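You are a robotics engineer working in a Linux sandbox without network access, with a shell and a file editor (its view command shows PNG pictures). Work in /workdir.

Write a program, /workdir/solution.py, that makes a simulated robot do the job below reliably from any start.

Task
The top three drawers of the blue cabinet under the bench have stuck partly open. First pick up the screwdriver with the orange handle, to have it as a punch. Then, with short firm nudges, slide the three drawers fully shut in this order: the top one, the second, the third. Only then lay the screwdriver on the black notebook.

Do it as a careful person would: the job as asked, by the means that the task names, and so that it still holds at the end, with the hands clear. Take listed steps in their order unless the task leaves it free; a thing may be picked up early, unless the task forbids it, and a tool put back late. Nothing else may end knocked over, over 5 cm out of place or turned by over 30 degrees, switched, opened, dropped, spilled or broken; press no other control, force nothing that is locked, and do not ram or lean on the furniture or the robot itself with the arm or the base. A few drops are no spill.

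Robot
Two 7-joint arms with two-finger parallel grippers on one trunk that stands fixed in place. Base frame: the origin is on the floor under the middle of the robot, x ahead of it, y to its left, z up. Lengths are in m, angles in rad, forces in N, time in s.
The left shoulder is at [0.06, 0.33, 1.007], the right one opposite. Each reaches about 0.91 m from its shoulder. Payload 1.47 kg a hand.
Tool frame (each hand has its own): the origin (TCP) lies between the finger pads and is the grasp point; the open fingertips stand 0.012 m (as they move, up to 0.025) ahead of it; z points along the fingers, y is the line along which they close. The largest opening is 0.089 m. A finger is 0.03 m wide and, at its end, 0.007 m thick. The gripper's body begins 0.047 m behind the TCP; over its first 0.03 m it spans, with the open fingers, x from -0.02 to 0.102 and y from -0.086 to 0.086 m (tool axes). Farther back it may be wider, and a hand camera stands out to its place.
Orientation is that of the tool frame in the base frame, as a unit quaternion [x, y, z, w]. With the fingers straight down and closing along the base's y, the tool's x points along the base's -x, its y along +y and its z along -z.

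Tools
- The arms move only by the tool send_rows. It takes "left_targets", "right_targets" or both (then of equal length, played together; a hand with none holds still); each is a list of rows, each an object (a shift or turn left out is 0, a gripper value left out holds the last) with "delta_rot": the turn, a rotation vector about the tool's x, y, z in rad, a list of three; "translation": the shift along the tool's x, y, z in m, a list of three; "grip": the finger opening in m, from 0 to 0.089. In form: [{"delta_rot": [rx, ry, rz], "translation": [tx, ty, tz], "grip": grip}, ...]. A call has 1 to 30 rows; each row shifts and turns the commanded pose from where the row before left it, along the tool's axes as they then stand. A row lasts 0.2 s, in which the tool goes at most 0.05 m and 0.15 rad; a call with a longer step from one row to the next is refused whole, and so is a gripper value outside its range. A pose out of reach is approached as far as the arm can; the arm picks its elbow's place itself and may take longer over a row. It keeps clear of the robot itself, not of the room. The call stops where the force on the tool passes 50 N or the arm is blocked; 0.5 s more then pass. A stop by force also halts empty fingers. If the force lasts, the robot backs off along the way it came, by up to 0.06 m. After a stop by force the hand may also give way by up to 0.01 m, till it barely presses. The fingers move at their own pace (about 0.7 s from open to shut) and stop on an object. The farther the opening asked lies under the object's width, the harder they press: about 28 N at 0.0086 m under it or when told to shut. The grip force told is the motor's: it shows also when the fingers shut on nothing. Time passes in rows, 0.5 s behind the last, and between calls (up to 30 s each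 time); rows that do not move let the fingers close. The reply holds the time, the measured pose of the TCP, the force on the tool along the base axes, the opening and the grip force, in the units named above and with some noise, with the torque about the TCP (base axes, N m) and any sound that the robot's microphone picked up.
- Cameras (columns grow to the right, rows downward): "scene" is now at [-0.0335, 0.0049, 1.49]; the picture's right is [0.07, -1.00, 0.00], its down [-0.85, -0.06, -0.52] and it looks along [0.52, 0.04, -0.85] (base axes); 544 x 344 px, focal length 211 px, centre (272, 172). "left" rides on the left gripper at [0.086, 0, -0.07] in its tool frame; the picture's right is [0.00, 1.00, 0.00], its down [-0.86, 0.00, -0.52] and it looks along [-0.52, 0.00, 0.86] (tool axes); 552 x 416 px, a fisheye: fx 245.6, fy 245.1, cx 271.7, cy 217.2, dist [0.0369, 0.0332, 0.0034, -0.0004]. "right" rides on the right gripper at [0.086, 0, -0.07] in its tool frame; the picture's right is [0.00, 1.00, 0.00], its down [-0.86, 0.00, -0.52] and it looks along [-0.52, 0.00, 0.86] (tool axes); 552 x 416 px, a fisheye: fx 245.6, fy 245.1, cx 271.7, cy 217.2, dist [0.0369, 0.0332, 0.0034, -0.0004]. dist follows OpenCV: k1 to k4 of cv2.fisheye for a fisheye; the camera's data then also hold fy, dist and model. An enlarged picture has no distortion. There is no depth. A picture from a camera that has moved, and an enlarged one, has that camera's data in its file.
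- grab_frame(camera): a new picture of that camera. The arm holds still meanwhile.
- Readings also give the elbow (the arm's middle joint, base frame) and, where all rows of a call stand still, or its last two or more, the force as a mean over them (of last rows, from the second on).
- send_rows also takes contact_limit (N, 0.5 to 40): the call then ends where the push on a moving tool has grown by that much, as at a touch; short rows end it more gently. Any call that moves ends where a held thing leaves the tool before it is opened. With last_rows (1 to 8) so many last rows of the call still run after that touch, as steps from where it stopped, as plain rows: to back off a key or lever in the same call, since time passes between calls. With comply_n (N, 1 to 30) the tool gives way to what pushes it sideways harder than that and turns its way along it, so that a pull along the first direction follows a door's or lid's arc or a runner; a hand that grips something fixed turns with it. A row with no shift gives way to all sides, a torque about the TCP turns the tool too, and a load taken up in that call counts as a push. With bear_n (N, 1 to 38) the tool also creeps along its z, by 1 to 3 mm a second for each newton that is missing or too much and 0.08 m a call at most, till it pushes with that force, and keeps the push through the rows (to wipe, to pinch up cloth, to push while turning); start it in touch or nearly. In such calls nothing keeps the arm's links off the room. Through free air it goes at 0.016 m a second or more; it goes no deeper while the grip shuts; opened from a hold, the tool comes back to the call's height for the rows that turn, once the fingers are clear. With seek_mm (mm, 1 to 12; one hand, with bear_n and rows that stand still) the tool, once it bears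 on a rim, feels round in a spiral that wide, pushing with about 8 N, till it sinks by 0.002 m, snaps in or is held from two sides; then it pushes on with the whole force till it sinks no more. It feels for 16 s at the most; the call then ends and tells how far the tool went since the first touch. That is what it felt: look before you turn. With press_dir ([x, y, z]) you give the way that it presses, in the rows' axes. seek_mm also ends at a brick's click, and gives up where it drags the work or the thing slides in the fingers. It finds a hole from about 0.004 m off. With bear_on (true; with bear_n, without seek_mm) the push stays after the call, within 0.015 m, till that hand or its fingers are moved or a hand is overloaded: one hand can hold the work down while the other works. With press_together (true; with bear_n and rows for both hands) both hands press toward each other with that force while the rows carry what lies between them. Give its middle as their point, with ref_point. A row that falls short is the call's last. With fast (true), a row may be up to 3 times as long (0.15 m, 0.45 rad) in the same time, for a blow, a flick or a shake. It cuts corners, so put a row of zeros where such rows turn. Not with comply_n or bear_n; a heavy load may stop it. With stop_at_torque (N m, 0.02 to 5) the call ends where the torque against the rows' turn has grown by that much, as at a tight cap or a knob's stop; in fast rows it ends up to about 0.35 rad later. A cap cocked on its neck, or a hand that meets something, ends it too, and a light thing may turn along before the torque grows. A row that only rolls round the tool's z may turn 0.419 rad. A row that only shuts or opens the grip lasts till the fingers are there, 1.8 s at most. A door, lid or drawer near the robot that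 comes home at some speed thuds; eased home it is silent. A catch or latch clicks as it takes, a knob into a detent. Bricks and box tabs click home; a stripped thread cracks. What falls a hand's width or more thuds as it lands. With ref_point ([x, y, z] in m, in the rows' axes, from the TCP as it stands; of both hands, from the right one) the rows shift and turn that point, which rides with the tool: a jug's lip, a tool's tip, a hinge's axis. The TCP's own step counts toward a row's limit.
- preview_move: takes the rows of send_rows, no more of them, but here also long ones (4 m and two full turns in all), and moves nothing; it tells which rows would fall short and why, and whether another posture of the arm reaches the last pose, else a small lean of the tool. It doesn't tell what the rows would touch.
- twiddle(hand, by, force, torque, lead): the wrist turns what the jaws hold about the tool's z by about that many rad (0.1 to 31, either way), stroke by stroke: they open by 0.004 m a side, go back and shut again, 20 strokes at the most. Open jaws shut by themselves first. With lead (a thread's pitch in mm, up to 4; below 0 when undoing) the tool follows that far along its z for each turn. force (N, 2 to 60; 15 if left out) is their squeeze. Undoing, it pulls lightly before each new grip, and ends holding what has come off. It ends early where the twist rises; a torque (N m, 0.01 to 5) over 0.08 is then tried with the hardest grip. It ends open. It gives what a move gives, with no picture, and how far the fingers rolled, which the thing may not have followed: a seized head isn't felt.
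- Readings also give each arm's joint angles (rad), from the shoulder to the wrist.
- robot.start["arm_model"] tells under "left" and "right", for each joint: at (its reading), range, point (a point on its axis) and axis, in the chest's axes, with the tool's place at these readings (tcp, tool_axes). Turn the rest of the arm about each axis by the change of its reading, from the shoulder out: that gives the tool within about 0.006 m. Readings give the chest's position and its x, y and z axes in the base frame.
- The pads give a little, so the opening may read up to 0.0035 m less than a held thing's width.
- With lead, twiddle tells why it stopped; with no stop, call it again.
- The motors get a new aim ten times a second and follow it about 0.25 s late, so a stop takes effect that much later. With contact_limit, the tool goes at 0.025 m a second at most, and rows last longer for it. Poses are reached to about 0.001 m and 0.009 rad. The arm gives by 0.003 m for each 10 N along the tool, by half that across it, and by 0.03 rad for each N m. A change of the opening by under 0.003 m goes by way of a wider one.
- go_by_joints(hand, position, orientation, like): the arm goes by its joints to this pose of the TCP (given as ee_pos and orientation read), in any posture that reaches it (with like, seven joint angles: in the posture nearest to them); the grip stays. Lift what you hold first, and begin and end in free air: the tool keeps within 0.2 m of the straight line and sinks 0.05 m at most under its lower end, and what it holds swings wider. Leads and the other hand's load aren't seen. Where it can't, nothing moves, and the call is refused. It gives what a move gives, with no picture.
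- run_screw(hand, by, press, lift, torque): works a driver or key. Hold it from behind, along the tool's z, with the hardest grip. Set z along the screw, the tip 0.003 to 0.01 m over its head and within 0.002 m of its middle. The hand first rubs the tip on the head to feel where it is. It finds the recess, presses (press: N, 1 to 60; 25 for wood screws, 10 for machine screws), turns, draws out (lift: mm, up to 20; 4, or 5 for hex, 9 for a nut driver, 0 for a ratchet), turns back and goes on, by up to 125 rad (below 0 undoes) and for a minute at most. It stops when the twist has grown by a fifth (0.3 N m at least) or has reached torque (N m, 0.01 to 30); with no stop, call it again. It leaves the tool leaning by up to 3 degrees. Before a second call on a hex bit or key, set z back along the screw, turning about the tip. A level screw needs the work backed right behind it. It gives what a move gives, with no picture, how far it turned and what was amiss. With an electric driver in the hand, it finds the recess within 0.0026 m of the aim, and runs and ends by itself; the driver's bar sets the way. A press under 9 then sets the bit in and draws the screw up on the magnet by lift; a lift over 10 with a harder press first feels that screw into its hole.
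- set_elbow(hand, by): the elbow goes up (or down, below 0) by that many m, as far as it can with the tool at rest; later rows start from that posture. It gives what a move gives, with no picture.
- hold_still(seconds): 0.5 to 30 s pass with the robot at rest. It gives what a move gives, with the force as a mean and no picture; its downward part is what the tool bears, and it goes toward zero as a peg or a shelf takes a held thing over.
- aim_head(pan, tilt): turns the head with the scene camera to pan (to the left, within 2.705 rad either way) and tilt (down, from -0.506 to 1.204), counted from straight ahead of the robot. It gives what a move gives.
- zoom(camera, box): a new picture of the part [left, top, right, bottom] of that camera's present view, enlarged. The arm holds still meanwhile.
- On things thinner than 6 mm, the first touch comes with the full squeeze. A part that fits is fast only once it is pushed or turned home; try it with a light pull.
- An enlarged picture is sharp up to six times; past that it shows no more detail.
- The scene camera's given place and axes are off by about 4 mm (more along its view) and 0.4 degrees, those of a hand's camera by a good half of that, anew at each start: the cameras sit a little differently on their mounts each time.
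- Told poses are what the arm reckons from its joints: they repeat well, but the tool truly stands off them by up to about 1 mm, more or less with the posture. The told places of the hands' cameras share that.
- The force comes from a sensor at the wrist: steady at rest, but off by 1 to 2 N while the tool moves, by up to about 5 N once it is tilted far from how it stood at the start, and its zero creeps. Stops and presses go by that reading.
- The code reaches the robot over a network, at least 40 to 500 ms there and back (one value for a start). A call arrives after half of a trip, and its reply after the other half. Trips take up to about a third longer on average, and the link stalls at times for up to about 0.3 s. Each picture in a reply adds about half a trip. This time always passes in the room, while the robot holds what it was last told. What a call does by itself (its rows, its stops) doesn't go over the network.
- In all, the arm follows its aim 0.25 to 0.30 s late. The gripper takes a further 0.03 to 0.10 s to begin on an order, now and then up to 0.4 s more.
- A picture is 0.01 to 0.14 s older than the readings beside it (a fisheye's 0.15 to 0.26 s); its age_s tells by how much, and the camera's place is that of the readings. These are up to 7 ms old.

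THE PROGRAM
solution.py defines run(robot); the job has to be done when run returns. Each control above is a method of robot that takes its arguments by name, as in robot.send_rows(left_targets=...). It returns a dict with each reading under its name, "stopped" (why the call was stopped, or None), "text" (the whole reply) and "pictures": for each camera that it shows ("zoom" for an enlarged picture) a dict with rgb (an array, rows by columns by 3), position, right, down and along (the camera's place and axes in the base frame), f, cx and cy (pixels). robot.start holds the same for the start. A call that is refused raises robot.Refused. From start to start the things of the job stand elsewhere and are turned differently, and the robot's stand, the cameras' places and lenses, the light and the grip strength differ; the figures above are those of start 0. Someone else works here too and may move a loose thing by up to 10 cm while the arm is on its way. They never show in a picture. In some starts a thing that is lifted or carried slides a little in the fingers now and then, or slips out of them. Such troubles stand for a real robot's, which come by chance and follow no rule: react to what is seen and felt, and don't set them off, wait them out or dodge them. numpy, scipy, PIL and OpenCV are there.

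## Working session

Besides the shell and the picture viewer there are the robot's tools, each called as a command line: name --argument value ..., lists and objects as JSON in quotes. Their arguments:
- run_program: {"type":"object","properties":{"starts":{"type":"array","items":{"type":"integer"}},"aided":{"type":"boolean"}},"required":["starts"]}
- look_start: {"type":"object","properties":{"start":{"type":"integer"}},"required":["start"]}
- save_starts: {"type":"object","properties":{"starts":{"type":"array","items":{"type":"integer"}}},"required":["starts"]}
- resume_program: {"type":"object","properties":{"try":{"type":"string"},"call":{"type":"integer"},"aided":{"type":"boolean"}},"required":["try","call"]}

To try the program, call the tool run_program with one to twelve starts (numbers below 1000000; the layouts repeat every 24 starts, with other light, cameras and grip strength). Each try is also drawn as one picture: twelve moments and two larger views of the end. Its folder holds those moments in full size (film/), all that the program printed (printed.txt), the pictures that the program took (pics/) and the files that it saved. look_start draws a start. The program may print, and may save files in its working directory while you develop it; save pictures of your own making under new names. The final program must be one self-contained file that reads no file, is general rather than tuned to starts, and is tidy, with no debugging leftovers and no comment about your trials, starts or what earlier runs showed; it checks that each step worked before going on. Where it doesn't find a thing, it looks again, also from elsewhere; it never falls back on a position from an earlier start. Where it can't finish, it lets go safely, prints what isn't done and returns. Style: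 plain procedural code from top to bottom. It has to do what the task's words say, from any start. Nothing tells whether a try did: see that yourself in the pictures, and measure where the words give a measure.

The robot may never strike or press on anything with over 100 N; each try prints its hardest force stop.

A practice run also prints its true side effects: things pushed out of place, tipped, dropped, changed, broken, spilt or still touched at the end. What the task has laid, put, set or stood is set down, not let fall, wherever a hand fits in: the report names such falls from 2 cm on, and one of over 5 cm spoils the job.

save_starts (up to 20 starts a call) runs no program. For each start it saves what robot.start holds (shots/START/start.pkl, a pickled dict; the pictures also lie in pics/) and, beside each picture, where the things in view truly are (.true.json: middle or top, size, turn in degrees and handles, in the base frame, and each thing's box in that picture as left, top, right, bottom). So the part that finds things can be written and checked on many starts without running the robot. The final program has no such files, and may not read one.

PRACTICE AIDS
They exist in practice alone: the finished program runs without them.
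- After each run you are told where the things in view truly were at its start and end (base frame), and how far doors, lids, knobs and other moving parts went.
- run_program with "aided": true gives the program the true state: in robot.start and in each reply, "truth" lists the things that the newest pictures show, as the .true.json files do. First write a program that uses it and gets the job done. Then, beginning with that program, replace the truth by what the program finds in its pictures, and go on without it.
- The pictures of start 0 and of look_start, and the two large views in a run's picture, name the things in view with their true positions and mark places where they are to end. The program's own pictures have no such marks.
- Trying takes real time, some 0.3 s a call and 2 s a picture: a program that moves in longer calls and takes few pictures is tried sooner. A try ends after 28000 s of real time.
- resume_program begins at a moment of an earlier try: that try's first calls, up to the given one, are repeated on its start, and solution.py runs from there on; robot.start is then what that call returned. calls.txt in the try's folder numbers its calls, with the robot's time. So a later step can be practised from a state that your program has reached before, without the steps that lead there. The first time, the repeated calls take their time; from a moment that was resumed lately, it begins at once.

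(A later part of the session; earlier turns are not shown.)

View /workdir/m.png

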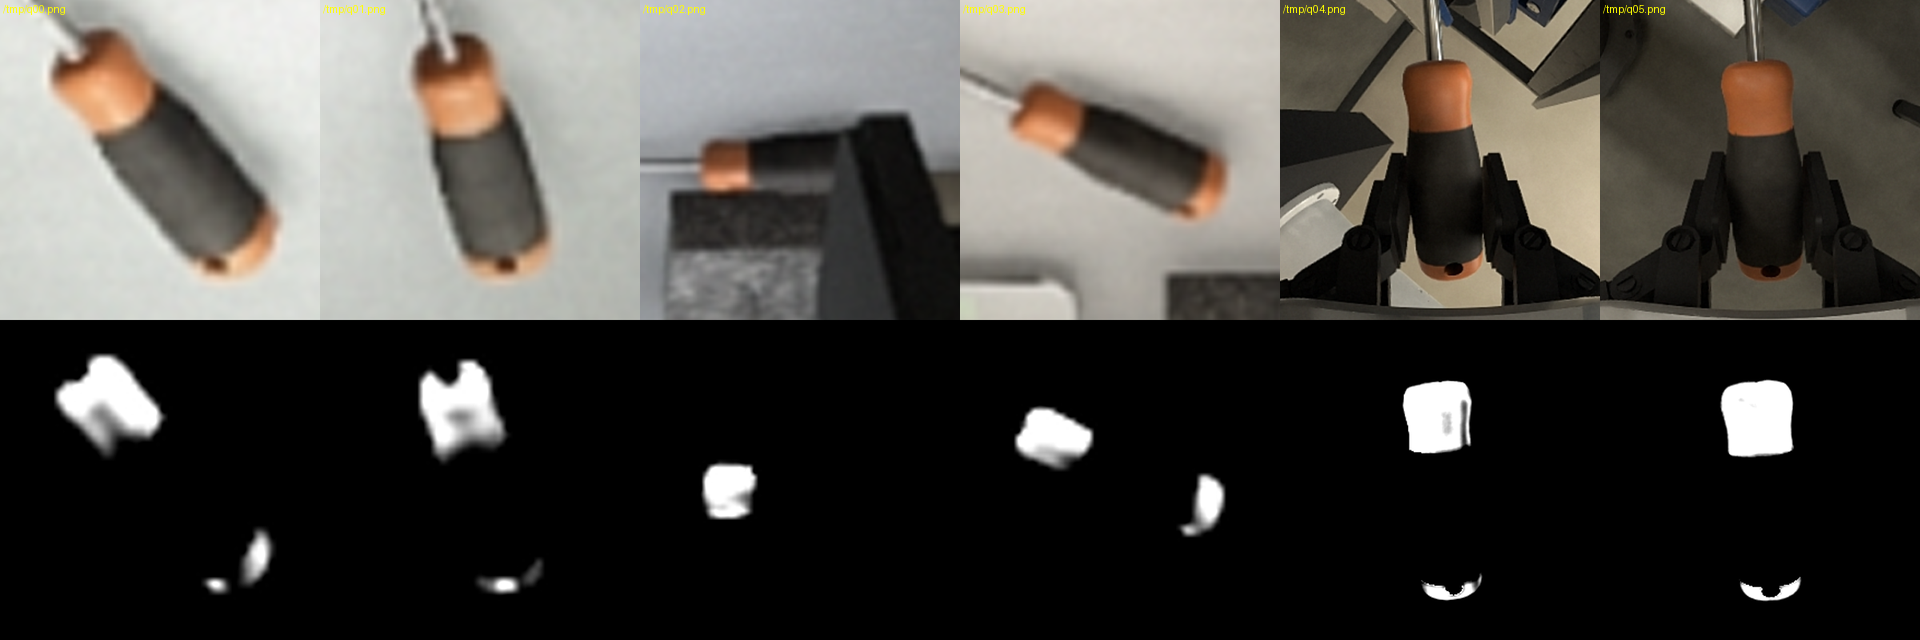

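```bash
cd /workdir && cat build.sh && wc -l src/* && cat src/a_model.py
```

```text
#!/bin/sh
cd /workdir
cat src/a_model.py src/b_see.py src/c_plan.py src/d_move.py src/e_steps.py > solution.py
[ "$1" = dev ] && cat src/z_dev.py >> solution.py
python3 -c "import ast;ast.parse(open('solution.py').read())"; wc -l solution.py
  285 src/a_model.py
  250 src/b_see.py
  261 src/c_plan.py
   62 src/d_move.py
  231 src/e_steps.py
   27 src/k.py
   77 src/z_dev.py
 1193 total
"""Nudge three drawers shut with a screwdriver's tip, then lay the screwdriver on the notebook.

Bench frame: u runs from the bench's front edge into the bench, v along that edge to the left
from the middle of the cabinet, z up from the floor. The screwdriver's pose is a pair: the middle
of its grip and the unit vector toward its tip. Its `hold` is that pair in the tool frame.
"""
import itertools

import cv2
import numpy as np
from scipy import ndimage
from scipy.optimize import minimize
from scipy.signal import find_peaks
from scipy.spatial.transform import Rotation

HANDS = ("left", "right")
OTHER = {"left": "right", "right": "left"}
UP = np.array([0.0, 0.0, 1.0])

# Sizes of the furniture and of the things, in m.
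BENCH_TOP = 0.90
DRAWERS = ("top", "second", "third")
LIP_MIDDLE = (0.732, 0.660, 0.588)  # height of the front lip of each drawer's pull
LIP_SHUT = 0.021  # how far a shut drawer's lip lies behind the bench's edge
LIP_TALL, PULL_DEEP, PULL_LONG, CABINET_WIDE = 0.024, 0.034, 0.57, 0.63
BOOK_LONG, BOOK_WIDE, BOOK_THICK = 0.21, 0.155, 0.013
TIP, MIDDLE, BUTT = 0.158, 0.056, -0.045  # along the screwdriver, from the middle of its grip
REST_HEIGHT, REST_PITCH = 0.015, 0.065  # it lies with its axis this high and its tip a little down
HANDLE_PARTS = (  # orange or not, and the outline as (place along the axis, radius)
    (True, ((-0.045, 0.007), (-0.0435, 0.0118), (-0.040, 0.015), (-0.035, 0.016), (-0.030, 0.0162))),
    (False, ((-0.030, 0.0162), (0.0, 0.0165), (0.012, 0.0157), (0.022, 0.0142), (0.032, 0.0126))),
    (True, ((0.032, 0.0126), (0.046, 0.0134), (0.051, 0.0132), (0.0545, 0.011), (0.056, 0.006))),
)

WIDE_GAP, NARROW_GAP = 0.060, 0.045  # finger openings round the handle
HELD_GAP = (0.022, 0.039)  # readings that mean the handle is between the fingers
FINGER_AHEAD = 0.0245  # fingertips ahead of the TCP when they hold the handle
FINGER_WIDE = 0.03
CAMERA = np.array([0.086, 0.0, -0.07])  # in the tool frame
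WRIST_BEHIND, WRIST_REACH = 0.28, 0.72  # a rough test of reach
HOVER = 0.09  # approaches begin this far back along the fingers
NUDGE, DRAW_BACK, STAND_OFF = 0.025, 0.010, 0.018
EASE = 0.008  # the nudges end this far short of home, and a light touch does the rest
MIN_CLEAR, GOOD_CLEAR = 0.008, 0.035
REGRASP = 8.0  # cost of setting the screwdriver down for a new grasp, on the scale of the planner's dislikes


class Stuck(Exception):
    """The job cannot go on."""


class Setback(Exception):
    """A step did not work out; the job goes on from a fresh look."""


# ---------------------------------------------------------------- geometry

def unit(vector):
    return vector / np.linalg.norm(vector, axis=-1, keepdims=True)


def heading(yaw, pitch=0.0):
    """Unit vectors at a yaw about the vertical and a pitch below the level."""
    yaw, pitch = np.broadcast_arrays(yaw, pitch)
    return np.stack([np.cos(yaw) * np.cos(pitch), np.sin(yaw) * np.cos(pitch), -np.sin(pitch)], -1)


def yaw_of(vector):
    return np.arctan2(vector[..., 1], vector[..., 0])


def level_axes(yaw):
    return Rotation.from_euler("z", yaw).as_matrix()


def wrap(angle):
    return (angle + np.pi) % (2 * np.pi) - np.pi


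def combinations(*values):
    """All combinations of the values, as one array for each argument."""
    return np.array(list(itertools.product(*values)), float).T


def from_bench(job, u, v, z):
    return job["origin"] + np.stack(np.broadcast_arrays(u, v, z), -1) @ level_axes(job["yaw"]).T


def to_bench(job, points):
    return (points - job["origin"]) @ level_axes(job["yaw"])


def tip_of(pose):
    return pose[0] + TIP * pose[1]


def hand_rotation(hold_axis, axis, roll):
    """Tool orientations that lay the held axis along `axis`, rolled about it from fingers-down."""
    level = unit(np.cross(UP, axis)) * -np.sign(hold_axis[0])
    roll = np.asarray(roll)[..., None]
    closing = level * np.cos(roll) + np.cross(axis, level) * np.sin(roll)
    across = unit(np.array([0.0, 1.0, 0.0]) - hold_axis[1] * hold_axis)
    in_tool = np.array([hold_axis, across, np.cross(hold_axis, across)])
    return np.stack(np.broadcast_arrays(axis, closing, np.cross(axis, closing)), -1) @ in_tool


# ---------------------------------------------------------------- the arms

def build_arm(start, hand):
    """Joint axes in the base frame, and balls (link, centre, radius) that enclose the links."""
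    model = start["arm_model"][hand]
    chest, turn = np.array(start["chest position"]), np.array(start["chest axes"]).T
    point, axis = np.array(model["point"]) @ turn.T + chest, unit(np.array(model["axis"]) @ turn.T)
    tool = Rotation.from_matrix(turn @ np.array(model["tool_axes"]).T).as_matrix()
    shoulder, elbow, wrist, flange = point[[1, 3, 4, 6]]
    knee = wrist + (elbow - wrist) @ axis[4] * axis[4]
    crown = flange + (wrist - flange) @ tool[:, 2] * tool[:, 2]
    balls = [(0, shoulder - drop * UP, 0.06) for drop in (0.0, 0.08, 0.16, 0.23)]
    balls += [(2, shoulder + part * (elbow - shoulder), 0.055) for part in (0.55, 0.8, 1.0)]
    balls += [(3, knee + part * (wrist - knee), 0.05) for part in (0.15, 0.3, 0.45)]
    balls += [(5, wrist, 0.045), (5, crown, 0.05), (5, (crown + flange) / 2, 0.045), (5, flange, 0.042)]
    for side in (-1, 1):
        balls += [(1, shoulder + part * (point[2] - shoulder) + side * 0.07 * axis[1], 0.055) for part in (0, 0.35)]
        balls += [(3, centre + side * 0.06 * axis[3], 0.05) for centre in (elbow, knee)]
        balls += [(4, knee + part * (wrist - knee) + side * wide * axis[5], 0.043)
                  for part, wide in ((0.6, 0.02), (0.8, 0.04), (1.0, 0.05))]
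    link, centre, radius = map(np.array, zip(*sorted(balls, key=lambda ball: ball[0])))
    return {"at": np.array(model["at"]), "range": np.array(model["range"]), "point": point, "axis": axis,
            "skew": [np.cross(np.eye(3), a) for a in axis], "tcp": turn @ model["tcp"] + chest, "tool": tool,
            "link": link, "centre": centre, "radius": radius}


def link_poses(arm, joints):
    """Rotation and shift of each link away from the model's posture, for any array of postures."""
    turn, shift, poses = np.eye(3), np.zeros(3), []
    for j, skew in enumerate(arm["skew"]):
        angle = (joints[..., j] - arm["at"][j])[..., None, None]
        after = turn @ (np.eye(3) + np.sin(angle) * skew + (1 - np.cos(angle)) * (skew @ skew))
        turn, shift = after, shift + (turn - after) @ arm["point"][j]
        poses.append((turn, shift))
    return poses


def tool_pose(arm, joints):
    turn, shift = link_poses(arm, joints)[-1]
    return turn @ arm["tcp"] + shift, turn @ arm["tool"]


def converge(arm, joints, position, rotation, steps):
    """Least-motion inverse kinematics from the given postures; also tells which of them arrived."""
    for _ in range(steps):
        poses = link_poses(arm, joints)
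        tcp, now = poses[-1][0] @ arm["tcp"] + poses[-1][1], poses[-1][0] @ arm["tool"]
        axes = np.stack([turn @ a for (turn, _), a in zip(poses, arm["axis"])], -2)
        pivots = np.stack([turn @ p + shift for (turn, shift), p in zip(poses, arm["point"])], -2)
        rates = np.concatenate([np.cross(axes, tcp[..., None, :] - pivots), 0.3 * axes], -1)
        error = np.concatenate([position - tcp, 0.15 * np.cross(now, rotation, axis=-2).sum(-1)], -1)
        step = (rates @ np.linalg.solve(rates.swapaxes(-1, -2) @ rates + 2e-4 * np.eye(6), error[..., None]))[..., 0]
        joints = joints + step / np.maximum(1, np.abs(step).max(-1, keepdims=True) / 0.5)
    facing = (now * rotation).sum((-1, -2)) > 2.9
    return joints, facing & (np.linalg.norm(error, axis=-1) < 0.002)


def postures(arm, position, rotation):
    """For each pose, several postures that reach it, with the elbow up and swung to either side."""
    swing = np.array([0.0, -0.6, 0.6, -1.2, 1.2])
    joints = np.tile([0.0, 0.5, 0.0, 1.7, 0.0, 1.1, 0.0], (len(position), len(swing), 1))
    position, rotation = position[:, None], rotation[:, None]
    joints[..., 0] = yaw_of(position - arm["point"][0]) * arm["axis"][0][2] + swing
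    joints[..., 2] = -swing
    twist = tool_pose(arm, joints)[1].swapaxes(-1, -2) @ rotation
    joints[..., 6] = (np.arctan2(twist[..., 1, 0] - twist[..., 0, 1], twist[..., 0, 0] + twist[..., 1, 1])
                      * (arm["axis"][6] @ arm["tool"][:, 2]))
    joints, reached = converge(arm, joints, position, rotation, 14)
    return wrap(joints), reached


def hand_balls(gap, hold=None):
    """Balls round a hand and what it holds, in the tool frame: x, y, z, radius, and 1 for a part that may touch."""
    balls = [(0, 0, -0.10, 0.036, 0), (0, 0, -0.068, 0.026, 0), (-0.047, 0, -0.088, 0.024, 0),
             (-0.047, 0, -0.11, 0.024, 0), (0.093, 0, -0.081, 0.022, 0), (0.062, 0, -0.10, 0.014, 0)]
    for side in (-1, 1):
        balls += [(0, side * 0.048, -0.165, 0.018, 0), (0, side * 0.02, -0.135, 0.04, 0),
                  (0, side * 0.025, -0.10, 0.036, 0), (0, side * 0.03, -0.068, 0.026, 0),
                  (0, side * (gap / 2 + 0.028), -0.05, 0.02, 0), (0, side * (gap / 2 + 0.01), -0.022, 0.018, 0)]
        balls += [(x, side * (gap / 2 + 0.004), z, 0.01, 1) for x in (-0.008, 0.008) for z in (-0.002, 0.014)]
    if hold is not None:
        balls += [(*(hold[0] + along * hold[1]), 0.018, 1) for along in (-0.03, -0.005, 0.02, 0.043)]
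        balls += [(*(hold[0] + along * hold[1]), 0.004, 1) for along in np.linspace(0.07, TIP - 0.003, 5)]
    return np.array(balls)


def arm_centres(arm, joints):
    poses = link_poses(arm, joints)
    return np.concatenate([arm["centre"][arm["link"] == j] @ turn.swapaxes(-1, -2) + shift[..., None, :]
                           for j, (turn, shift) in enumerate(poses[:6])], -2)


def hand_centres(balls, position, rotation):
    return balls[:, :3] @ rotation.swapaxes(-1, -2) + position[..., None, :]


def joints_now(job, hand):
    return np.array(job["reading"][hand + "_joint angles"])


def pose_now(job, hand):
    reading = job["reading"]
    return np.array(reading[hand + "_ee_pos"]), Rotation.from_quat(reading[hand + "_orientation"]).as_matrix()


def balls_now(job, hand):
    return hand_balls(job["reading"][hand + "_finger_gap"], job["hold"] if job["holder"] == hand else None)


def body_now(job, hand):
    """Centres and radii of the balls round a whole arm as it stands."""
    arm, balls = job["arms"][hand], balls_now(job, hand)
    return (np.vstack([arm_centres(arm, joints_now(job, hand)), hand_centres(balls, *pose_now(job, hand))]),
            np.concatenate([arm["radius"], balls[:, 3]]))


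# ---------------------------------------------------------------- the room

def obstacles(job, touch=(), openings=None):
    """Boxes to keep clear of, as (origin, axes, low corner, high corner, whether tips may touch it)."""
    robot, bench = (np.zeros(3), np.eye(3)), (job["origin"], level_axes(job["yaw"]))
    boxes = [("stand", *robot, (-0.14, -0.465, 0.68), (0.163, 0.465, 0.74)),
             ("stand", *robot, (-0.09, -0.09, 0.0), (0.09, 0.09, 0.68)),
             ("mast", *robot, (-0.14, -0.035, 0.74), (-0.065, 0.035, 1.45)),
             ("head", *robot, (-0.16, -0.08, 1.42), (0.02, 0.08, 1.58)),
             ("cabinet", *bench, (LIP_SHUT, -3, 0.0), (3, 3, 0.82)),
             ("bench", *bench, (0.0, -3, 0.82), (3, 3, BENCH_TOP)),
             ("console", *bench, (0.279, 0.18, BENCH_TOP), (3, 0.54, 0.955)),
             ("stop button", *bench, (0.298, 0.21, BENCH_TOP), (3, 0.26, 0.992)),
             ("gauge", *bench, (0.29, 0.04, BENCH_TOP), (3, 0.15, 0.945)),
             ("gauge", *bench, (0.32, 0.055, BENCH_TOP), (3, 0.135, 1.12)),
             ("scale and buttons", *bench, (0.28, -3, BENCH_TOP), (3, 3, 0.925)),
             ("bath", *bench, (0.285, -0.41, BENCH_TOP), (3, -0.22, 0.965)),
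             ("knobs", *bench, (0.298, -3, BENCH_TOP), (3, 3, 0.978)),
             ("bath", *bench, (0.335, -3, BENCH_TOP), (3, 3, 1.06)),
             ("bottles", *bench, (0.42, -3, BENCH_TOP), (3, 3, 1.2)),
             ("blower", *bench, (0.27, -3, BENCH_TOP), (3, -0.46, 1.16)),
             ("wall", *bench, (0.28, 0.66, BENCH_TOP), (3, 3, 3)),
             ("wall", *bench, (0.48, -3, BENCH_TOP), (3, 3, 3))]
    for name, height, opening in zip(DRAWERS, LIP_MIDDLE, job["openings"] if openings is None else openings):
        boxes.append((name, *bench, (LIP_SHUT - opening, -CABINET_WIDE / 2, height - 0.052),
                      (0.1, CABINET_WIDE / 2, height + 0.018)))
    if job["book"] is not None:
        boxes.append(("notebook", job["book"][0], level_axes(job["book"][1]),
                      (-BOOK_LONG / 2, -BOOK_WIDE / 2, -BOOK_THICK), (BOOK_LONG / 2, BOOK_WIDE / 2, 0.0)))
    if not touch:
        boxes.append(("loose things", *bench, (0.0, -3, BENCH_TOP), (3, 3, BENCH_TOP + 0.04)))
    return [(origin, axes, np.array(low), np.array(high), name in touch) for name, origin, axes, low, high in boxes]


def box_clearance(boxes, centres, radii, may_touch):
    least = np.full(centres.shape[:-2], np.inf)
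    for origin, axes, low, high, touchable in boxes:
        local = (centres.reshape(-1, 3) - origin) @ axes
        outside = local - np.clip(local, low, high)
        distance = np.sqrt(np.einsum("ij,ij->i", outside, outside)).reshape(centres.shape[:-1]) - radii
        least = np.minimum(least, (distance + touchable * may_touch).min(-1))
    return least


def ball_clearance(centres, radii, others, other_radii):
    squares = ((centres ** 2).sum(-1)[..., None] + (others ** 2).sum(-1)[..., None, :]
               - 2 * centres @ others.swapaxes(-1, -2))
    return (np.sqrt(np.abs(squares)) - radii[:, None] - other_radii).min((-1, -2))


def clearance(job, hand, joints, balls, boxes, other_arm=True):
    """Least distance of an arm in these postures from the room, from itself and from the other arm."""
    arm = job["arms"][hand]
    centres = np.concatenate([arm_centres(arm, joints), hand_centres(balls, *tool_pose(arm, joints))], -2)
    radii = np.concatenate([arm["radius"], balls[:, 3]])
    may_touch = np.concatenate([np.zeros(len(arm["radius"])), balls[:, 4]])
    upper, inner, wrist = np.searchsorted(arm["link"], [1, 3, 4])
    least = np.minimum(box_clearance(boxes, centres[..., upper:, :], radii[upper:], may_touch[upper:]),
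                       ball_clearance(centres[..., wrist:, :], radii[wrist:], centres[..., :inner, :], radii[:inner]))
    others, other_radii = (part if other_arm else part[:upper] for part in body_now(job, OTHER[hand]))
    return np.minimum(least, ball_clearance(centres, radii, others, other_radii) - 0.02)
```

```bash
cd /workdir && cat src/b_see.py
```

```text
# ---------------------------------------------------------------- seeing

def project(picture, points):
    """Pixels of points in a hand's fisheye picture, and their angles off its axis."""
    offset = points - picture["position"]
    x, y, z = offset @ picture["right"], offset @ picture["down"], offset @ picture["along"]
    radius = np.hypot(x, y) + 1e-9
    angle = np.arctan2(radius, z)
    scale = angle * np.polyval([*picture["dist"][::-1], 1], angle ** 2) / radius
    return np.stack([picture["cx"] + picture["f"] * scale * x, picture["cy"] + picture["fy"] * scale * y], -1), angle


def sample(job, picture, image, points):
    """What `image` shows at a grid of points; NaN where they are out of view or behind the robot."""
    pixels, angle = project(picture, points)
    values = cv2.remap(image.astype(np.float32), pixels.astype(np.float32), None, cv2.INTER_LINEAR,
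                       borderValue=float("nan"))
    centres, radii = (np.concatenate(parts) for parts in zip(*(body_now(job, hand) for hand in HANDS)))
    offset = centres - picture["position"]
    distance = np.linalg.norm(offset, axis=1)
    ahead = (distance > 0.05) & (distance > radii) & (offset @ picture["along"] > 0)
    cosines = unit(points - picture["position"]) @ unit(offset[ahead]).T
    hidden = (cosines > np.sqrt(1 - (radii[ahead] / distance[ahead]) ** 2)).any(-1)
    values[hidden | (angle > 1.08)] = np.nan
    return values


def log_colours(picture):
    """Logarithms of red, green and blue, with the picture's colour cast taken out."""
    colours = np.log(cv2.GaussianBlur(picture["rgb"].astype(np.float32), (0, 0), 0.6) + 6)
    grey = colours.mean(-1, keepdims=True)
    lit = (grey[..., 0] > np.percentile(grey, 50)) & (picture["rgb"].max(-1) < 252)
    return colours - np.median((colours - grey)[lit], axis=0)


def blueness(picture):
    red, _, blue = np.moveaxis(log_colours(picture), -1, 0)
    return ((blue - red > 0.4) & (red < np.log(75))).astype(np.float32)


def orangeness(picture):
    red, green, blue = np.moveaxis(log_colours(picture), -1, 0)
    hue_fits = (red - green > 0.45 * (green - blue)) & (green - blue > 0.2 * (red - green)) & (red > np.log(40))
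    return np.clip((red - blue - 0.35) / 0.3, 0, 1) * (hue_fits & (red - green > 0.2))


def known_mean(values, axis):
    return np.nansum(values, axis) / np.maximum(np.isfinite(values).sum(axis), 1)


def find_bench(job, pictures):
    """Set the bench frame by the longest straight step from dark to bright at the height of the bench top."""
    cell = 0.004
    x, y = np.meshgrid(np.arange(-0.4, 1.4, cell), np.arange(-1.2, 1.2, cell), indexing="ij")
    plans = [sample(job, picture, log_colours(picture).mean(-1), np.stack([x, y, np.full_like(x, BENCH_TOP)], -1))
             for picture in pictures]
    u, v = np.meshgrid(np.arange(0.2, 0.95, cell), np.arange(-0.9, 0.9, 0.012), indexing="ij")
    best = (0.0, 0.0, 0.0)
    for yaw in np.radians(np.arange(-75, 75.1, 1.0)):
        rows = ((u * np.cos(yaw) - v * np.sin(yaw) - x[0, 0]) / cell).astype(np.float32)
        columns = ((u * np.sin(yaw) + v * np.cos(yaw) - y[0, 0]) / cell).astype(np.float32)
        strips = np.array([cv2.remap(plan, columns, rows, cv2.INTER_LINEAR, borderValue=float("nan"))
                           for plan in plans])
        steps = np.nansum(np.clip(strips[:, 4:] - strips[:, :-4], -0.6, 0.6), (0, 2))
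        best = max(best, (steps.max(), yaw, u[np.argmax(steps) + 2, 0]))
    job["yaw"], job["origin"] = best[1], best[2] * heading(best[1])
    if not refine_edge(job, pictures):
        return False
    u, v = np.meshgrid(np.arange(-0.16, -0.01, cell), np.arange(-1.0, 1.0, cell), indexing="ij")
    blue = sum(np.nan_to_num(sample(job, picture, blueness(picture), from_bench(job, u + 0.06, v, LIP_MIDDLE[0])))
               for picture in pictures)
    cover = ndimage.uniform_filter1d(np.minimum(blue.sum(0), 3) / 3, int(CABINET_WIDE / cell))
    job["origin"] = from_bench(job, 0.0, np.median(v[0, cover > cover.max() - 0.02]), 0.0)
    return cover.max() > 0.4


def refine_edge(job, pictures):
    """Fit the bench frame closely to the edge of the bench top."""
    u, v = np.meshgrid(np.arange(-0.02, 0.0205, 0.001), np.arange(-0.6, 0.6, 0.01), indexing="ij")
    found = []
    for picture in pictures:
        light = sample(job, picture, picture["rgb"].mean(-1), from_bench(job, u, v, BENCH_TOP))
        for profile, along in zip(light.T, v[0]):
            if np.isfinite(profile).all() and profile[-8:].mean() > 1.5 * profile[:12].mean():
                slope = ndimage.gaussian_filter1d(profile, 1.5, order=1)
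                weight = np.maximum(slope - 0.6 * slope.max(), 0)
                found.append((along, weight @ u[:, 0] / weight.sum()))
    if len(found) < 25:
        return False
    along, depth = np.array(found).T
    weight = np.ones(len(found))
    for _ in range(6):
        slope, offset = np.polyfit(along, depth, 1, w=weight)
        weight = 1 / np.hypot(1, (depth - slope * along - offset) / 0.001)
    job["origin"], job["yaw"] = from_bench(job, offset, 0.0, 0.0), job["yaw"] - np.arctan(slope)
    return True


def find_openings(job, picture):
    """How far each drawer stands out, from the front edges of the silver pulls under the bench; None if unclear."""
    eye_u, _, eye_z = to_bench(job, picture["position"])
    slopes = np.arange((0.05 - eye_u) / (eye_z - 0.775), (-0.2 - eye_u) / (eye_z - 0.55), -0.001)
    slope, v = np.meshgrid(slopes, np.linspace(-0.22, 0.22, 45), indexing="ij")
    red = sample(job, picture, log_colours(picture)[..., 0], from_bench(job, eye_u + slope * (eye_z - 0.66), v, 0.66))
    seen = np.isfinite(red).sum(1) >= 5
    if seen.mean() < 0.7:
        return None
    profile = np.interp(np.arange(len(red)), np.flatnonzero(seen), np.nanmedian(red[seen], 1))
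    edges = slopes[find_peaks(-ndimage.gaussian_filter1d(profile, 3, order=1), height=0.008)[0]]
    openings, beyond = [], np.inf
    for height in LIP_MIDDLE:
        lips = eye_u + edges[edges < beyond] * (eye_z - height - LIP_TALL / 2)
        lips = lips[lips < LIP_SHUT + 0.006]
        if not len(lips):
            return None
        openings.append(LIP_SHUT - lips[0])
        beyond = (lips[0] - 0.005 - eye_u) / (eye_z - height + LIP_TALL / 2)
    return np.array(openings)


def centre_cabinet(job, picture, opening):
    """Move the bench frame along the edge to the middle of the top pull, where silver lies before blue."""
    cell, lip, top = 0.003, LIP_SHUT - opening, LIP_MIDDLE[0] + LIP_TALL / 2
    u, v = np.meshgrid(np.linspace(0.008, 0.026, 5), np.arange(-0.6, 0.6, cell), indexing="ij")
    red = log_colours(picture)[..., 0]
    step = known_mean(sample(job, picture, red, from_bench(job, lip + u, v, top))
                      - sample(job, picture, red, from_bench(job, lip + PULL_DEEP + u, v, top)), 0)
    cover = ndimage.uniform_filter1d(np.clip(step, 0, 0.8) / 0.8, int(PULL_LONG / cell))
    job["origin"] = from_bench(job, 0.0, v[0, np.argmax(cover)], 0.0)
    return cover.max() > 0.75


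def find_notebook(job, picture):
    """Middle of the top and yaw of the long side of the dark rectangle on the bench; None if unseen."""
    cell, top = 0.004, BENCH_TOP + BOOK_THICK
    grey = log_colours(picture).mean(-1)
    u, v = np.meshgrid(np.arange(-0.06, 0.34, cell), np.arange(-0.85, 0.85, cell), indexing="ij")
    plan = sample(job, picture, grey, from_bench(job, u, v, top))
    plan[(u < 0.0) | (u > 0.265)] = np.nan
    side, along = np.repeat([[1, 0], [0, 1], [-1, 0], [0, -1]], 16, axis=0), np.tile(np.linspace(-0.9, 0.9, 16), 4)
    outline = (side + along[:, None] * side[:, ::-1]) * [BOOK_LONG / 2, BOOK_WIDE / 2]

    def contrast(middle, yaw, reach):
        turn = level_axes(yaw)[:2, :2]
        inside, outside = (ndimage.map_coordinates(
            plan, np.moveaxis((middle[..., None, :] + (outline + way * reach * side) @ turn.T - [u[0, 0], v[0, 0]])
                              / cell, -1, 0), order=1, cval=np.nan) for way in (-1, 1))
        return np.clip(outside - inside, -0.45, 0.45) / 0.45

    middles = np.stack([u, v], -1)[25:75:2, ::2].reshape(-1, 2)
    scores = [(np.nansum(contrast(middles, yaw, 0.012), -1), yaw) for yaw in np.radians(np.arange(0, 180, 6))]
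    score, yaw = max(scores, key=lambda pair: pair[0].max())
    start = np.array([*middles[np.argmax(score)], yaw])
    fit = minimize(lambda pose: -np.nansum(contrast(pose[:2], pose[2], 0.005)), start, method="Nelder-Mead",
                   options={"initial_simplex": np.vstack([start, start + np.diag([0.006, 0.006, 0.06])])}).x
    edges = contrast(fit[:2], fit[2], 0.009).reshape(4, -1)
    plain = np.nansum(edges, 1) > 4
    if np.nansum(edges) < 22 or np.nanmean(edges) < 0.65 or not (plain[::2].any() and plain[1::2].any()):
        return None
    return from_bench(job, fit[0], fit[1], top), job["yaw"] + fit[2]


def fit_handle(picture, pose_of, starts, steps):
    """Fit a drawing of the handle to the orange in a picture. Gives the pose and the share of the drawing that fits."""
    ring = np.linspace(0, 2 * np.pi, 20, endpoint=False)[:, None, None]
    along, radius = np.array([outline for _, outline in HANDLE_PARTS]).reshape(-1, 2).T[..., None]

    def outlines(values):
        middle, axis = pose_of(values)
        across = unit(np.cross(axis, picture["position"] - middle))
        points = middle + along * axis + radius * (np.cos(ring) * across + np.sin(ring) * np.cross(axis, across))
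        pixels = project(picture, points)[0].swapaxes(0, 1).reshape(len(HANDLE_PARTS), -1, 2)
        distances = np.abs(along.reshape(len(HANDLE_PARTS), -1).mean(1) - (picture["position"] - middle) @ axis)
        return pixels, np.argsort(-distances)

    corners = np.concatenate([outlines(start)[0].reshape(-1, 2) for start in starts])
    size = np.ptp(corners, axis=0)
    low, scale = corners.min(0) - 0.2 * size.max(), 300 / size.max()
    shape = tuple(int(n) for n in (size + 0.4 * size.max()) * scale)
    gain = cv2.warpAffine(2 * orangeness(picture).astype(np.float32) - 1,
                          np.column_stack([scale * np.eye(2), -scale * low]), shape)

    def drawing(values):
        pixels, far_to_near = outlines(values)
        canvas = np.zeros(gain.shape, np.uint8)
        for part in far_to_near:
            hull = cv2.convexHull(np.round(np.clip((pixels[part] - low) * scale, -2000, 2000) * 16).astype(np.int32))
            cv2.fillConvexPoly(canvas, hull, int(part + 1) * HANDLE_PARTS[part][0], shift=4)
        return canvas

    def misfit(values):
        canvas = drawing(values)
        return -cv2.mean(gain, canvas)[0] * cv2.countNonZero(canvas)

    def descend(start, reach):
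        simplex = np.vstack([start, start + reach * np.diag(steps)])
        return minimize(misfit, start, method="Nelder-Mead",
                        options={"initial_simplex": simplex, "xatol": 2e-4, "fatol": 3, "maxfev": 300}).x

    best = descend(min((descend(start, 1) for start in sorted(starts, key=misfit)[:3]), key=misfit), -0.5)
    canvas = drawing(best)
    shares = [(gain[canvas == label] > 0).sum() / max((canvas == label).sum(), 1) for label in (1, 3)]
    return pose_of(best), min(shares), -misfit(best) / scale ** 2


def on_notebook(job, point, margin=0.0):
    if job["book"] is None:
        return False
    local = (point - job["book"][0]) @ level_axes(job["book"][1])
    return (np.abs(local[..., :2]) < np.array([BOOK_LONG, BOOK_WIDE]) / 2 - margin).all(-1)


def find_screwdriver(job, picture):
    """Pose of the screwdriver lying on the bench, from its two orange ends; None if unseen."""
    cell = 0.002
    u, v = np.meshgrid(np.arange(-0.05, 0.36, cell), np.arange(-0.85, 0.85, cell), indexing="ij")
    points = from_bench(job, u, v, BENCH_TOP + REST_HEIGHT)
    labels, count = ndimage.label(np.nan_to_num(sample(job, picture, orangeness(picture), points)) > 0.5)
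    spots = [points[labels == label].mean(0) for label in range(1, count + 1)
             if 1e-4 < (labels == label).sum() * cell ** 2 < 2.5e-3]
    best = (0.0, None)
    for butt, collar in itertools.permutations(spots, 2):
        if 0.06 < np.linalg.norm(collar - butt) < 0.11:
            middle = 0.55 * butt + 0.45 * collar
            height = BENCH_TOP + REST_HEIGHT + BOOK_THICK * on_notebook(job, middle)
            pose, share, area = fit_handle(
                picture, lambda values: (np.array([*values[:2], height]), heading(values[2], REST_PITCH)),
                [np.array([*middle[:2], yaw_of(collar - butt)])], [0.004, 0.004, 0.06])
            if share > 0.55 and area > best[0]:
                best = (area, pose)
    return best[1]


def find_hold(job, picture, hand, guess):
    """The screwdriver's pose in the tool frame, seen by the hand that holds it; None if unseen."""
    position, rotation = pose_now(job, hand)
    way = np.sign(guess[1][0])

    def pose_of(values):
        axis = np.array([way * np.cos(values[3]), 0.0, np.sin(values[3])])
        return position + rotation @ values[:3], rotation @ axis

    starts = [np.array([*(guess[0] + slide * guess[1]), np.arcsin(guess[1][2]) + pitch])
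              for slide in (-0.016, -0.008, 0, 0.008, 0.016) for pitch in (-0.3, -0.15, 0, 0.15, 0.3)]
    (middle, axis), share, _ = fit_handle(picture, pose_of, starts, [0.003, 0.002, 0.003, 0.05])
    if share < 0.5:
        return None
    return (middle - position) @ rotation * [1, 0, 1], axis @ rotation
```

```bash
cd /workdir && cat src/c_plan.py
```

```text
# ---------------------------------------------------------------- planning

def joint_cost(arm, joints):
    """Grows toward the joints' limits and toward a stretched arm; infinite where they are too near."""
    room = np.minimum(joints - arm["range"][:, 0], arm["range"][:, 1] - joints).min(-1)
    cost = 3 * np.maximum(0.45 - room, 0) + 2 * np.maximum(1.1 - joints[..., 3], 0)
    return np.where((room > 0.12) & (joints[..., 3] > 0.65), cost, np.inf)


def clearance_cost(clear):
    return np.where(clear > MIN_CLEAR, 60 * np.maximum(GOOD_CLEAR - clear, 0), np.inf)


def rate_strokes(job, hand, starts, ends, rotations, balls, rooms, here):
    """Cost and first posture of straight moves of the tool. `rooms` holds the obstacles at points along them.

    With `here`, the arms' present postures count too; without, the other arm is taken to be out of the way.
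    """
    arm = job["arms"][hand]
    first, reached = postures(arm, starts, rotations)
    costs = np.where(reached, 0.0, np.inf)
    joints = first.copy()
    for part, boxes in zip(np.linspace(0, 1, len(rooms)), rooms):
        alive = np.nonzero(np.isfinite(costs))
        position = (starts + part * (ends - starts))[alive[0]]
        joints[alive], arrived = converge(arm, joints[alive], position, rotations[alive[0]], 6 if part else 1)
        swing = np.abs(joints[alive] - first[alive]).max(-1)
        cost = joint_cost(arm, joints[alive]) + 3 * np.maximum(swing - 0.5, 0)
        cost += clearance_cost(clearance(job, hand, joints[alive], balls, boxes, here))
        costs[alive] = np.maximum(costs[alive], np.where(arrived & (swing < 1.0), cost, np.inf))
    if here:
        costs += 0.08 * np.linalg.norm(first - joints_now(job, hand), axis=-1)
    return costs.min(1), first[np.arange(len(first)), costs.argmin(1)]


def best_stroke(job, hand, starts, ends, rotations, dislikes, balls, rooms, here):
    """The cheapest of these straight moves. They are tried in the order of their dislike, a batch at a time."""
    starts, ends = (np.broadcast_to(points, (len(rotations), 3)) for points in (starts, ends))
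    clear = np.minimum(*(box_clearance(boxes, hand_centres(balls, points, rotations), balls[:, 3], balls[:, 4])
                         for points, boxes in ((starts, rooms[0]), (ends, rooms[-1]))))
    wrists = ends - WRIST_BEHIND * rotations[..., 2]
    near = np.linalg.norm(wrists - job["arms"][hand]["point"][1], axis=-1) < WRIST_REACH
    bounds = np.where(near, dislikes + clearance_cost(clear), np.inf)
    order = np.argsort(bounds)[:np.isfinite(bounds).sum()]
    best = {"cost": np.inf}
    for batch in np.split(order, range(60, len(order), 60)):
        if not len(batch) or bounds[batch[0]] > best["cost"] - 0.4:
            break
        costs, joints = rate_strokes(job, hand, starts[batch], ends[batch], rotations[batch], balls, rooms, here)
        costs += dislikes[batch]
        if costs.min() < best["cost"]:
            index = batch[costs.argmin()]
            best = {"cost": costs.min(), "joints": joints[costs.argmin()], "index": index,
                    "start": starts[index], "end": ends[index], "rotation": rotations[index]}
    return best


def turned(axis, angles):
    return Rotation.from_rotvec(np.multiply.outer(angles, axis)).as_matrix()


def facing_down(yaw, tilt):
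    """Tool orientations with the camera looking toward `yaw` and the fingers tilted that way from straight down."""
    fingers, back = heading(yaw, np.pi / 2 - tilt), -heading(yaw, -tilt)
    return np.stack([back, np.cross(fingers, back), fingers], -1)


def plan_parking(job, hand):
    """A place high up at the arm's own side."""
    side = np.sign(job["arms"][hand]["point"][0][1])
    x, y, z, yaw = combinations((0.25, 0.15, 0.05), (0.66, 0.58, 0.74), (1.22, 1.12), (0.0, -0.8, 0.8))
    places = np.stack([x, side * y, z], -1)
    return best_stroke(job, hand, places, places, facing_down(yaw, 0.0), 0.01 * np.arange(len(x)),
                       balls_now(job, hand), [obstacles(job)], True)


def plan_overview(job, hand, along):
    """A place before the bench, near v = `along`, from where the camera sees the bench top and the pulls."""
    u, v, z, yaw, tilt = combinations((-0.25, -0.19, -0.31), np.linspace(-0.24, 0.24, 7), (1.25, 1.17),
                                      np.linspace(-0.6, 0.6, 5), (0.38, 0.2))
    rotations = facing_down(job["yaw"] + yaw, tilt)
    places = from_bench(job, u, along + v, z) - rotations @ CAMERA
    dislikes = 6 * np.abs(u + 0.25) + 6 * np.abs(v) + 4 * (1.25 - z) + 1.5 * np.abs(yaw) + 3 * (0.38 - tilt)
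    return best_stroke(job, hand, places, places, rotations, dislikes, balls_now(job, hand), [obstacles(job)], True)


def planned_hold(way, tilt, lean=0.0):
    """Hold for a grasp with the tip toward `way` along the tool's x, as deep as the bench lets the fingers go."""
    corners = FINGER_WIDE / 2 * abs(np.sin(tilt - REST_PITCH)) + (HELD_GAP[1] / 2 + 0.004) * abs(np.sin(lean))
    inside = (REST_HEIGHT - 0.0015 - corners) / (np.cos(tilt - REST_PITCH) * np.cos(lean))
    return np.array([0.0, 0.0, FINGER_AHEAD - inside]), np.array([way * np.cos(tilt), 0.0, np.sin(tilt)])


def approach_poses(hold, middles, axes, leans):
    """Where the tool hovers, where it ends and how it is turned when the screwdriver lies in these poses."""
    rotations = hand_rotation(hold[1], axes, leans)
    ends = middles - rotations @ hold[0]
    return ends - HOVER * unit(rotations[..., 2] - UP), ends, rotations


def bench_rooms(job):
    return [obstacles(job, ("bench", "notebook"))] * 2


def plan_pick(job, hand, way, tilt, lying, here=False):
    """The approach to the lying screwdriver for this grasp."""
    leans = np.array([0.0, -0.17, 0.17, -0.3, 0.3])
    holds = [planned_hold(way, tilt, lean) for lean in leans]
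    poses = [np.array(part) for part in zip(*(approach_poses(hold, *lying, lean) for hold, lean in zip(holds, leans)))]
    dislikes = np.array([np.inf if FINGER_AHEAD - hold[0][2] < 0.004 else 10 * abs(lean)
                         for hold, lean in zip(holds, leans)])
    plans = [dict(best_stroke(job, hand, *poses, dislikes + dislike, hand_balls(gap), bench_rooms(job), here), gap=gap)
             for gap, dislike in ((WIDE_GAP, 0.0), (NARROW_GAP, 1.0))]
    plan = min(plans, key=lambda plan: plan["cost"])
    if "index" in plan:
        plan.update(hold=holds[plan["index"]], lean=leans[plan["index"]])
    return plan


def plan_nudges(job, hand, hold, drawer, here=False):
    """The stroke that takes the tip from just before a drawer's lip to where the lip is when it is shut.

    The tool may be turned at will as long as the push stays square to the hinge that the two pads make.
    """
    v, yaw, roll, pitch = combinations(np.linspace(-0.24, 0.24, 9), np.radians([0, -22, 22, -40, 40, -55, 55]),
                                       np.radians([0, -25, 25, -50, 50, -75, 75, -100, 100]), np.radians([0, -9, 9]))
    inward, leftward, _ = level_axes(job["yaw"]).T
    rotations = turned(inward, roll) @ turned(UP, yaw) @ turned(leftward, pitch) @ hand_rotation(hold[1], inward, 0.0)
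    ends = from_bench(job, LIP_SHUT, v, LIP_MIDDLE[drawer]) - rotations @ tip_of(hold)
    starts = ends - (job["openings"][drawer] + STAND_OFF) * inward
    dislikes = 1.2 * np.abs(v) + 1.2 * yaw ** 2 + 0.25 * np.abs(roll) + 7 * np.abs(pitch)
    rooms = []
    for left in (1.0, 0.5, 0.0):
        openings = job["openings"] * np.concatenate([np.zeros(drawer), [left], np.ones(len(DRAWERS) - drawer - 1)])
        rooms.append(obstacles(job, ("cabinet", *DRAWERS[:drawer + 1]), openings))
    balls = hand_balls(HELD_GAP[1], hold)
    balls[:-2, 4] = 0
    return best_stroke(job, hand, starts, ends, rotations, dislikes, balls, rooms, here)


def plan_laying(job, hand, hold, here=False):
    """The approach that lays the screwdriver on the middle of the notebook, best along it."""
    long, wide, yaw, lean = combinations((0.0, -0.025, 0.025), (0.0, -0.02, 0.02), np.radians(np.arange(0, 360, 15)),
                                         (0.0, -0.17, 0.17, -0.3, 0.3))
    centres = job["book"][0] + np.stack([long, wide, np.zeros_like(long)], -1) @ level_axes(job["book"][1]).T
    axes = heading(job["book"][1] + yaw, REST_PITCH)
    middles = centres - MIDDLE * axes * [1, 1, 0] + REST_HEIGHT * UP
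    overhang = (np.maximum(np.abs(long) + (TIP - MIDDLE) * np.abs(np.cos(yaw)) - BOOK_LONG / 2 + 0.01, 0)
                + np.maximum(np.abs(wide) + (TIP - MIDDLE) * np.abs(np.sin(yaw)) - BOOK_WIDE / 2 + 0.01, 0))
    dislikes = 60 * overhang + 12 * np.hypot(long, wide) + 8 * np.abs(lean)
    plan = best_stroke(job, hand, *approach_poses(hold, middles, axes, lean), dislikes,
                       hand_balls(NARROW_GAP, hold), bench_rooms(job), here)
    if "index" in plan:
        plan.update(lying=(middles[plan["index"]], axes[plan["index"]]), lean=lean[plan["index"]])
    return plan


def work_left(job, hand, hold):
    """Cost of the rest of the job with this hold; a part that needs a new grasp first costs a fixed sum."""
    nudging = 0.0
    for drawer in np.flatnonzero(~job["shut"])[::-1]:
        nudging += plan_nudges(job, hand, hold, drawer)["cost"]
        if not np.isfinite(nudging):
            return 3 * REGRASP
    laying = plan_laying(job, hand, hold)["cost"]
    return min(nudging, REGRASP) + min(laying, 3 * REGRASP if job["shut"].all() else REGRASP)


def grasps():
    """All grasps as (dislike, hand, way, tilt), the squarest first."""
    return sorted((3 * tilt ** 2, hand, way, REST_PITCH + tilt) for hand in HANDS for way in (-1, 1)
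                  for tilt in np.radians([0, -15, 15, -28, 28, -40, 40]))


def choose_grasp(job):
    """The grasp that makes the pick and the rest of the job cheapest."""
    picks = sorted((dislike + plan_pick(job, *grasp, job["lying"])["cost"], grasp) for dislike, *grasp in grasps())
    best = (np.inf, None)
    for cost, (hand, way, tilt) in picks:
        if cost < min(best[0], picks[0][0] + 5):
            best = min(best, (cost + work_left(job, hand, planned_hold(way, tilt)), (hand, way, tilt)))
    return best[1]


def plan_resting(job, hand, hold, again):
    """The approach that sets the screwdriver on a free part of the bench; with `again`, for a better grasp."""
    u, v, yaw = combinations((0.09, 0.14), np.linspace(-0.5, 0.5, 11), np.radians(np.arange(0, 360, 30)))
    axes = heading(job["yaw"] + yaw, REST_PITCH)
    middles = from_bench(job, u, v, BENCH_TOP + REST_HEIGHT) - MIDDLE / 2 * axes * [1, 1, 0]
    line = middles[:, None] + np.linspace(BUTT, TIP, 6)[:, None] * axes[:, None]
    depth = to_bench(job, line)[..., 0]
    free = (depth.min(1) > 0.03) & (depth.max(1) < 0.24) & ~np.any(on_notebook(job, line, -0.055), axis=-1)
    middles, axes = middles[free], axes[free]
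    dislikes = np.linalg.norm(middles[:, :2], axis=-1)
    if again:
        regrasps = []
        for dislike, taker, way, tilt in grasps()[:12]:
            new = planned_hold(way, tilt)
            picks = rate_strokes(job, taker, *approach_poses(new, middles, axes, 0.0), hand_balls(WIDE_GAP),
                                 bench_rooms(job), False)[0]
            regrasps.append(dislike + picks + work_left(job, taker, new))
        dislikes += np.min(regrasps, axis=0)
    plan = best_stroke(job, hand, *approach_poses(hold, middles, axes, 0.0), dislikes, hand_balls(NARROW_GAP, hold),
                       bench_rooms(job), True)
    if "index" in plan:
        plan.update(lying=(middles[plan["index"]], axes[plan["index"]]), lean=0.0)
    return plan


def plan_path(job, hand, goal):
    """Postures that lead to the goal through free air: two random trees grown toward each other, then shortened."""
    arm, balls, boxes, random = job["arms"][hand], balls_now(job, hand), obstacles(job), job["random"]
    ends = np.array([joints_now(job, hand), goal])
    at_ends = clearance(job, hand, ends, balls, boxes) - 0.003

    def reach(start, target):
        line = np.linspace(start, target, int(np.linalg.norm(target - start) / 0.05) + 2)
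        needed = (at_ends + 0.08 * np.linalg.norm(line[:, None] - ends, axis=-1)).min(-1)
        blocked = clearance(job, hand, line, balls, boxes) < np.minimum(needed, GOOD_CLEAR)
        return line[max(np.argmax(blocked) - 2, 0)] if blocked.any() else target

    def grow(tree, target):
        parent = int(np.argmin(np.linalg.norm(np.array([branch[-1] for branch in tree]) - target, axis=1)))
        tree.append(tree[parent] + [reach(tree[parent][-1], target)])
        return tree[-1][-1]

    trees = ([[ends[0]]], [[ends[1]]])
    low, high = arm["range"].T + [[0.15], [-0.15]]
    low[3] = 0.65
    for attempt in range(1500):
        side = attempt % 2
        seed = trees[side][random.integers(len(trees[side]))][-1]
        target = np.clip(seed + random.normal(size=7) * random.uniform(0.1, 0.7), low, high) if attempt else ends[0]
        newest = grow(trees[side], target)
        if np.array_equal(grow(trees[1 - side], newest), newest):
            break
    else:
        return None
    path = trees[0][-1] + trees[1][-1][-2::-1]
    for _ in range(60 if attempt else 0):
        i, j = sorted(random.choice(len(path) - 1, 2, replace=False))
        cut = [path[k] + random.uniform() * (path[k + 1] - path[k]) for k in (i, j)]
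        if np.array_equal(reach(*cut), cut[1]):
            path = path[:i + 1] + cut + path[j + 1:]
    steps = [path[0]]
    while len(path) > 1:
        path = path[next((k for k in range(len(path) - 1, 1, -1)
                          if np.array_equal(reach(path[0], path[k]), path[k])), 1):]
        steps += straight_steps(arm, steps[-1], path[0])
    return steps[1:]


def straight_steps(arm, start, end):
    """Halve a move by joints until the tool keeps near a straight line in each piece."""
    places = tool_pose(arm, np.linspace(start, end, 9))[0]
    stray = np.linalg.norm(places - np.linspace(places[0], places[-1], 9), axis=1).max()
    if stray < 0.1 and places[:, 2].min() > places[[0, -1], 2].min() - 0.03 and np.abs(end - start).max() < 2:
        return [end]
    return straight_steps(arm, start, (start + end) / 2) + straight_steps(arm, (start + end) / 2, end)
```

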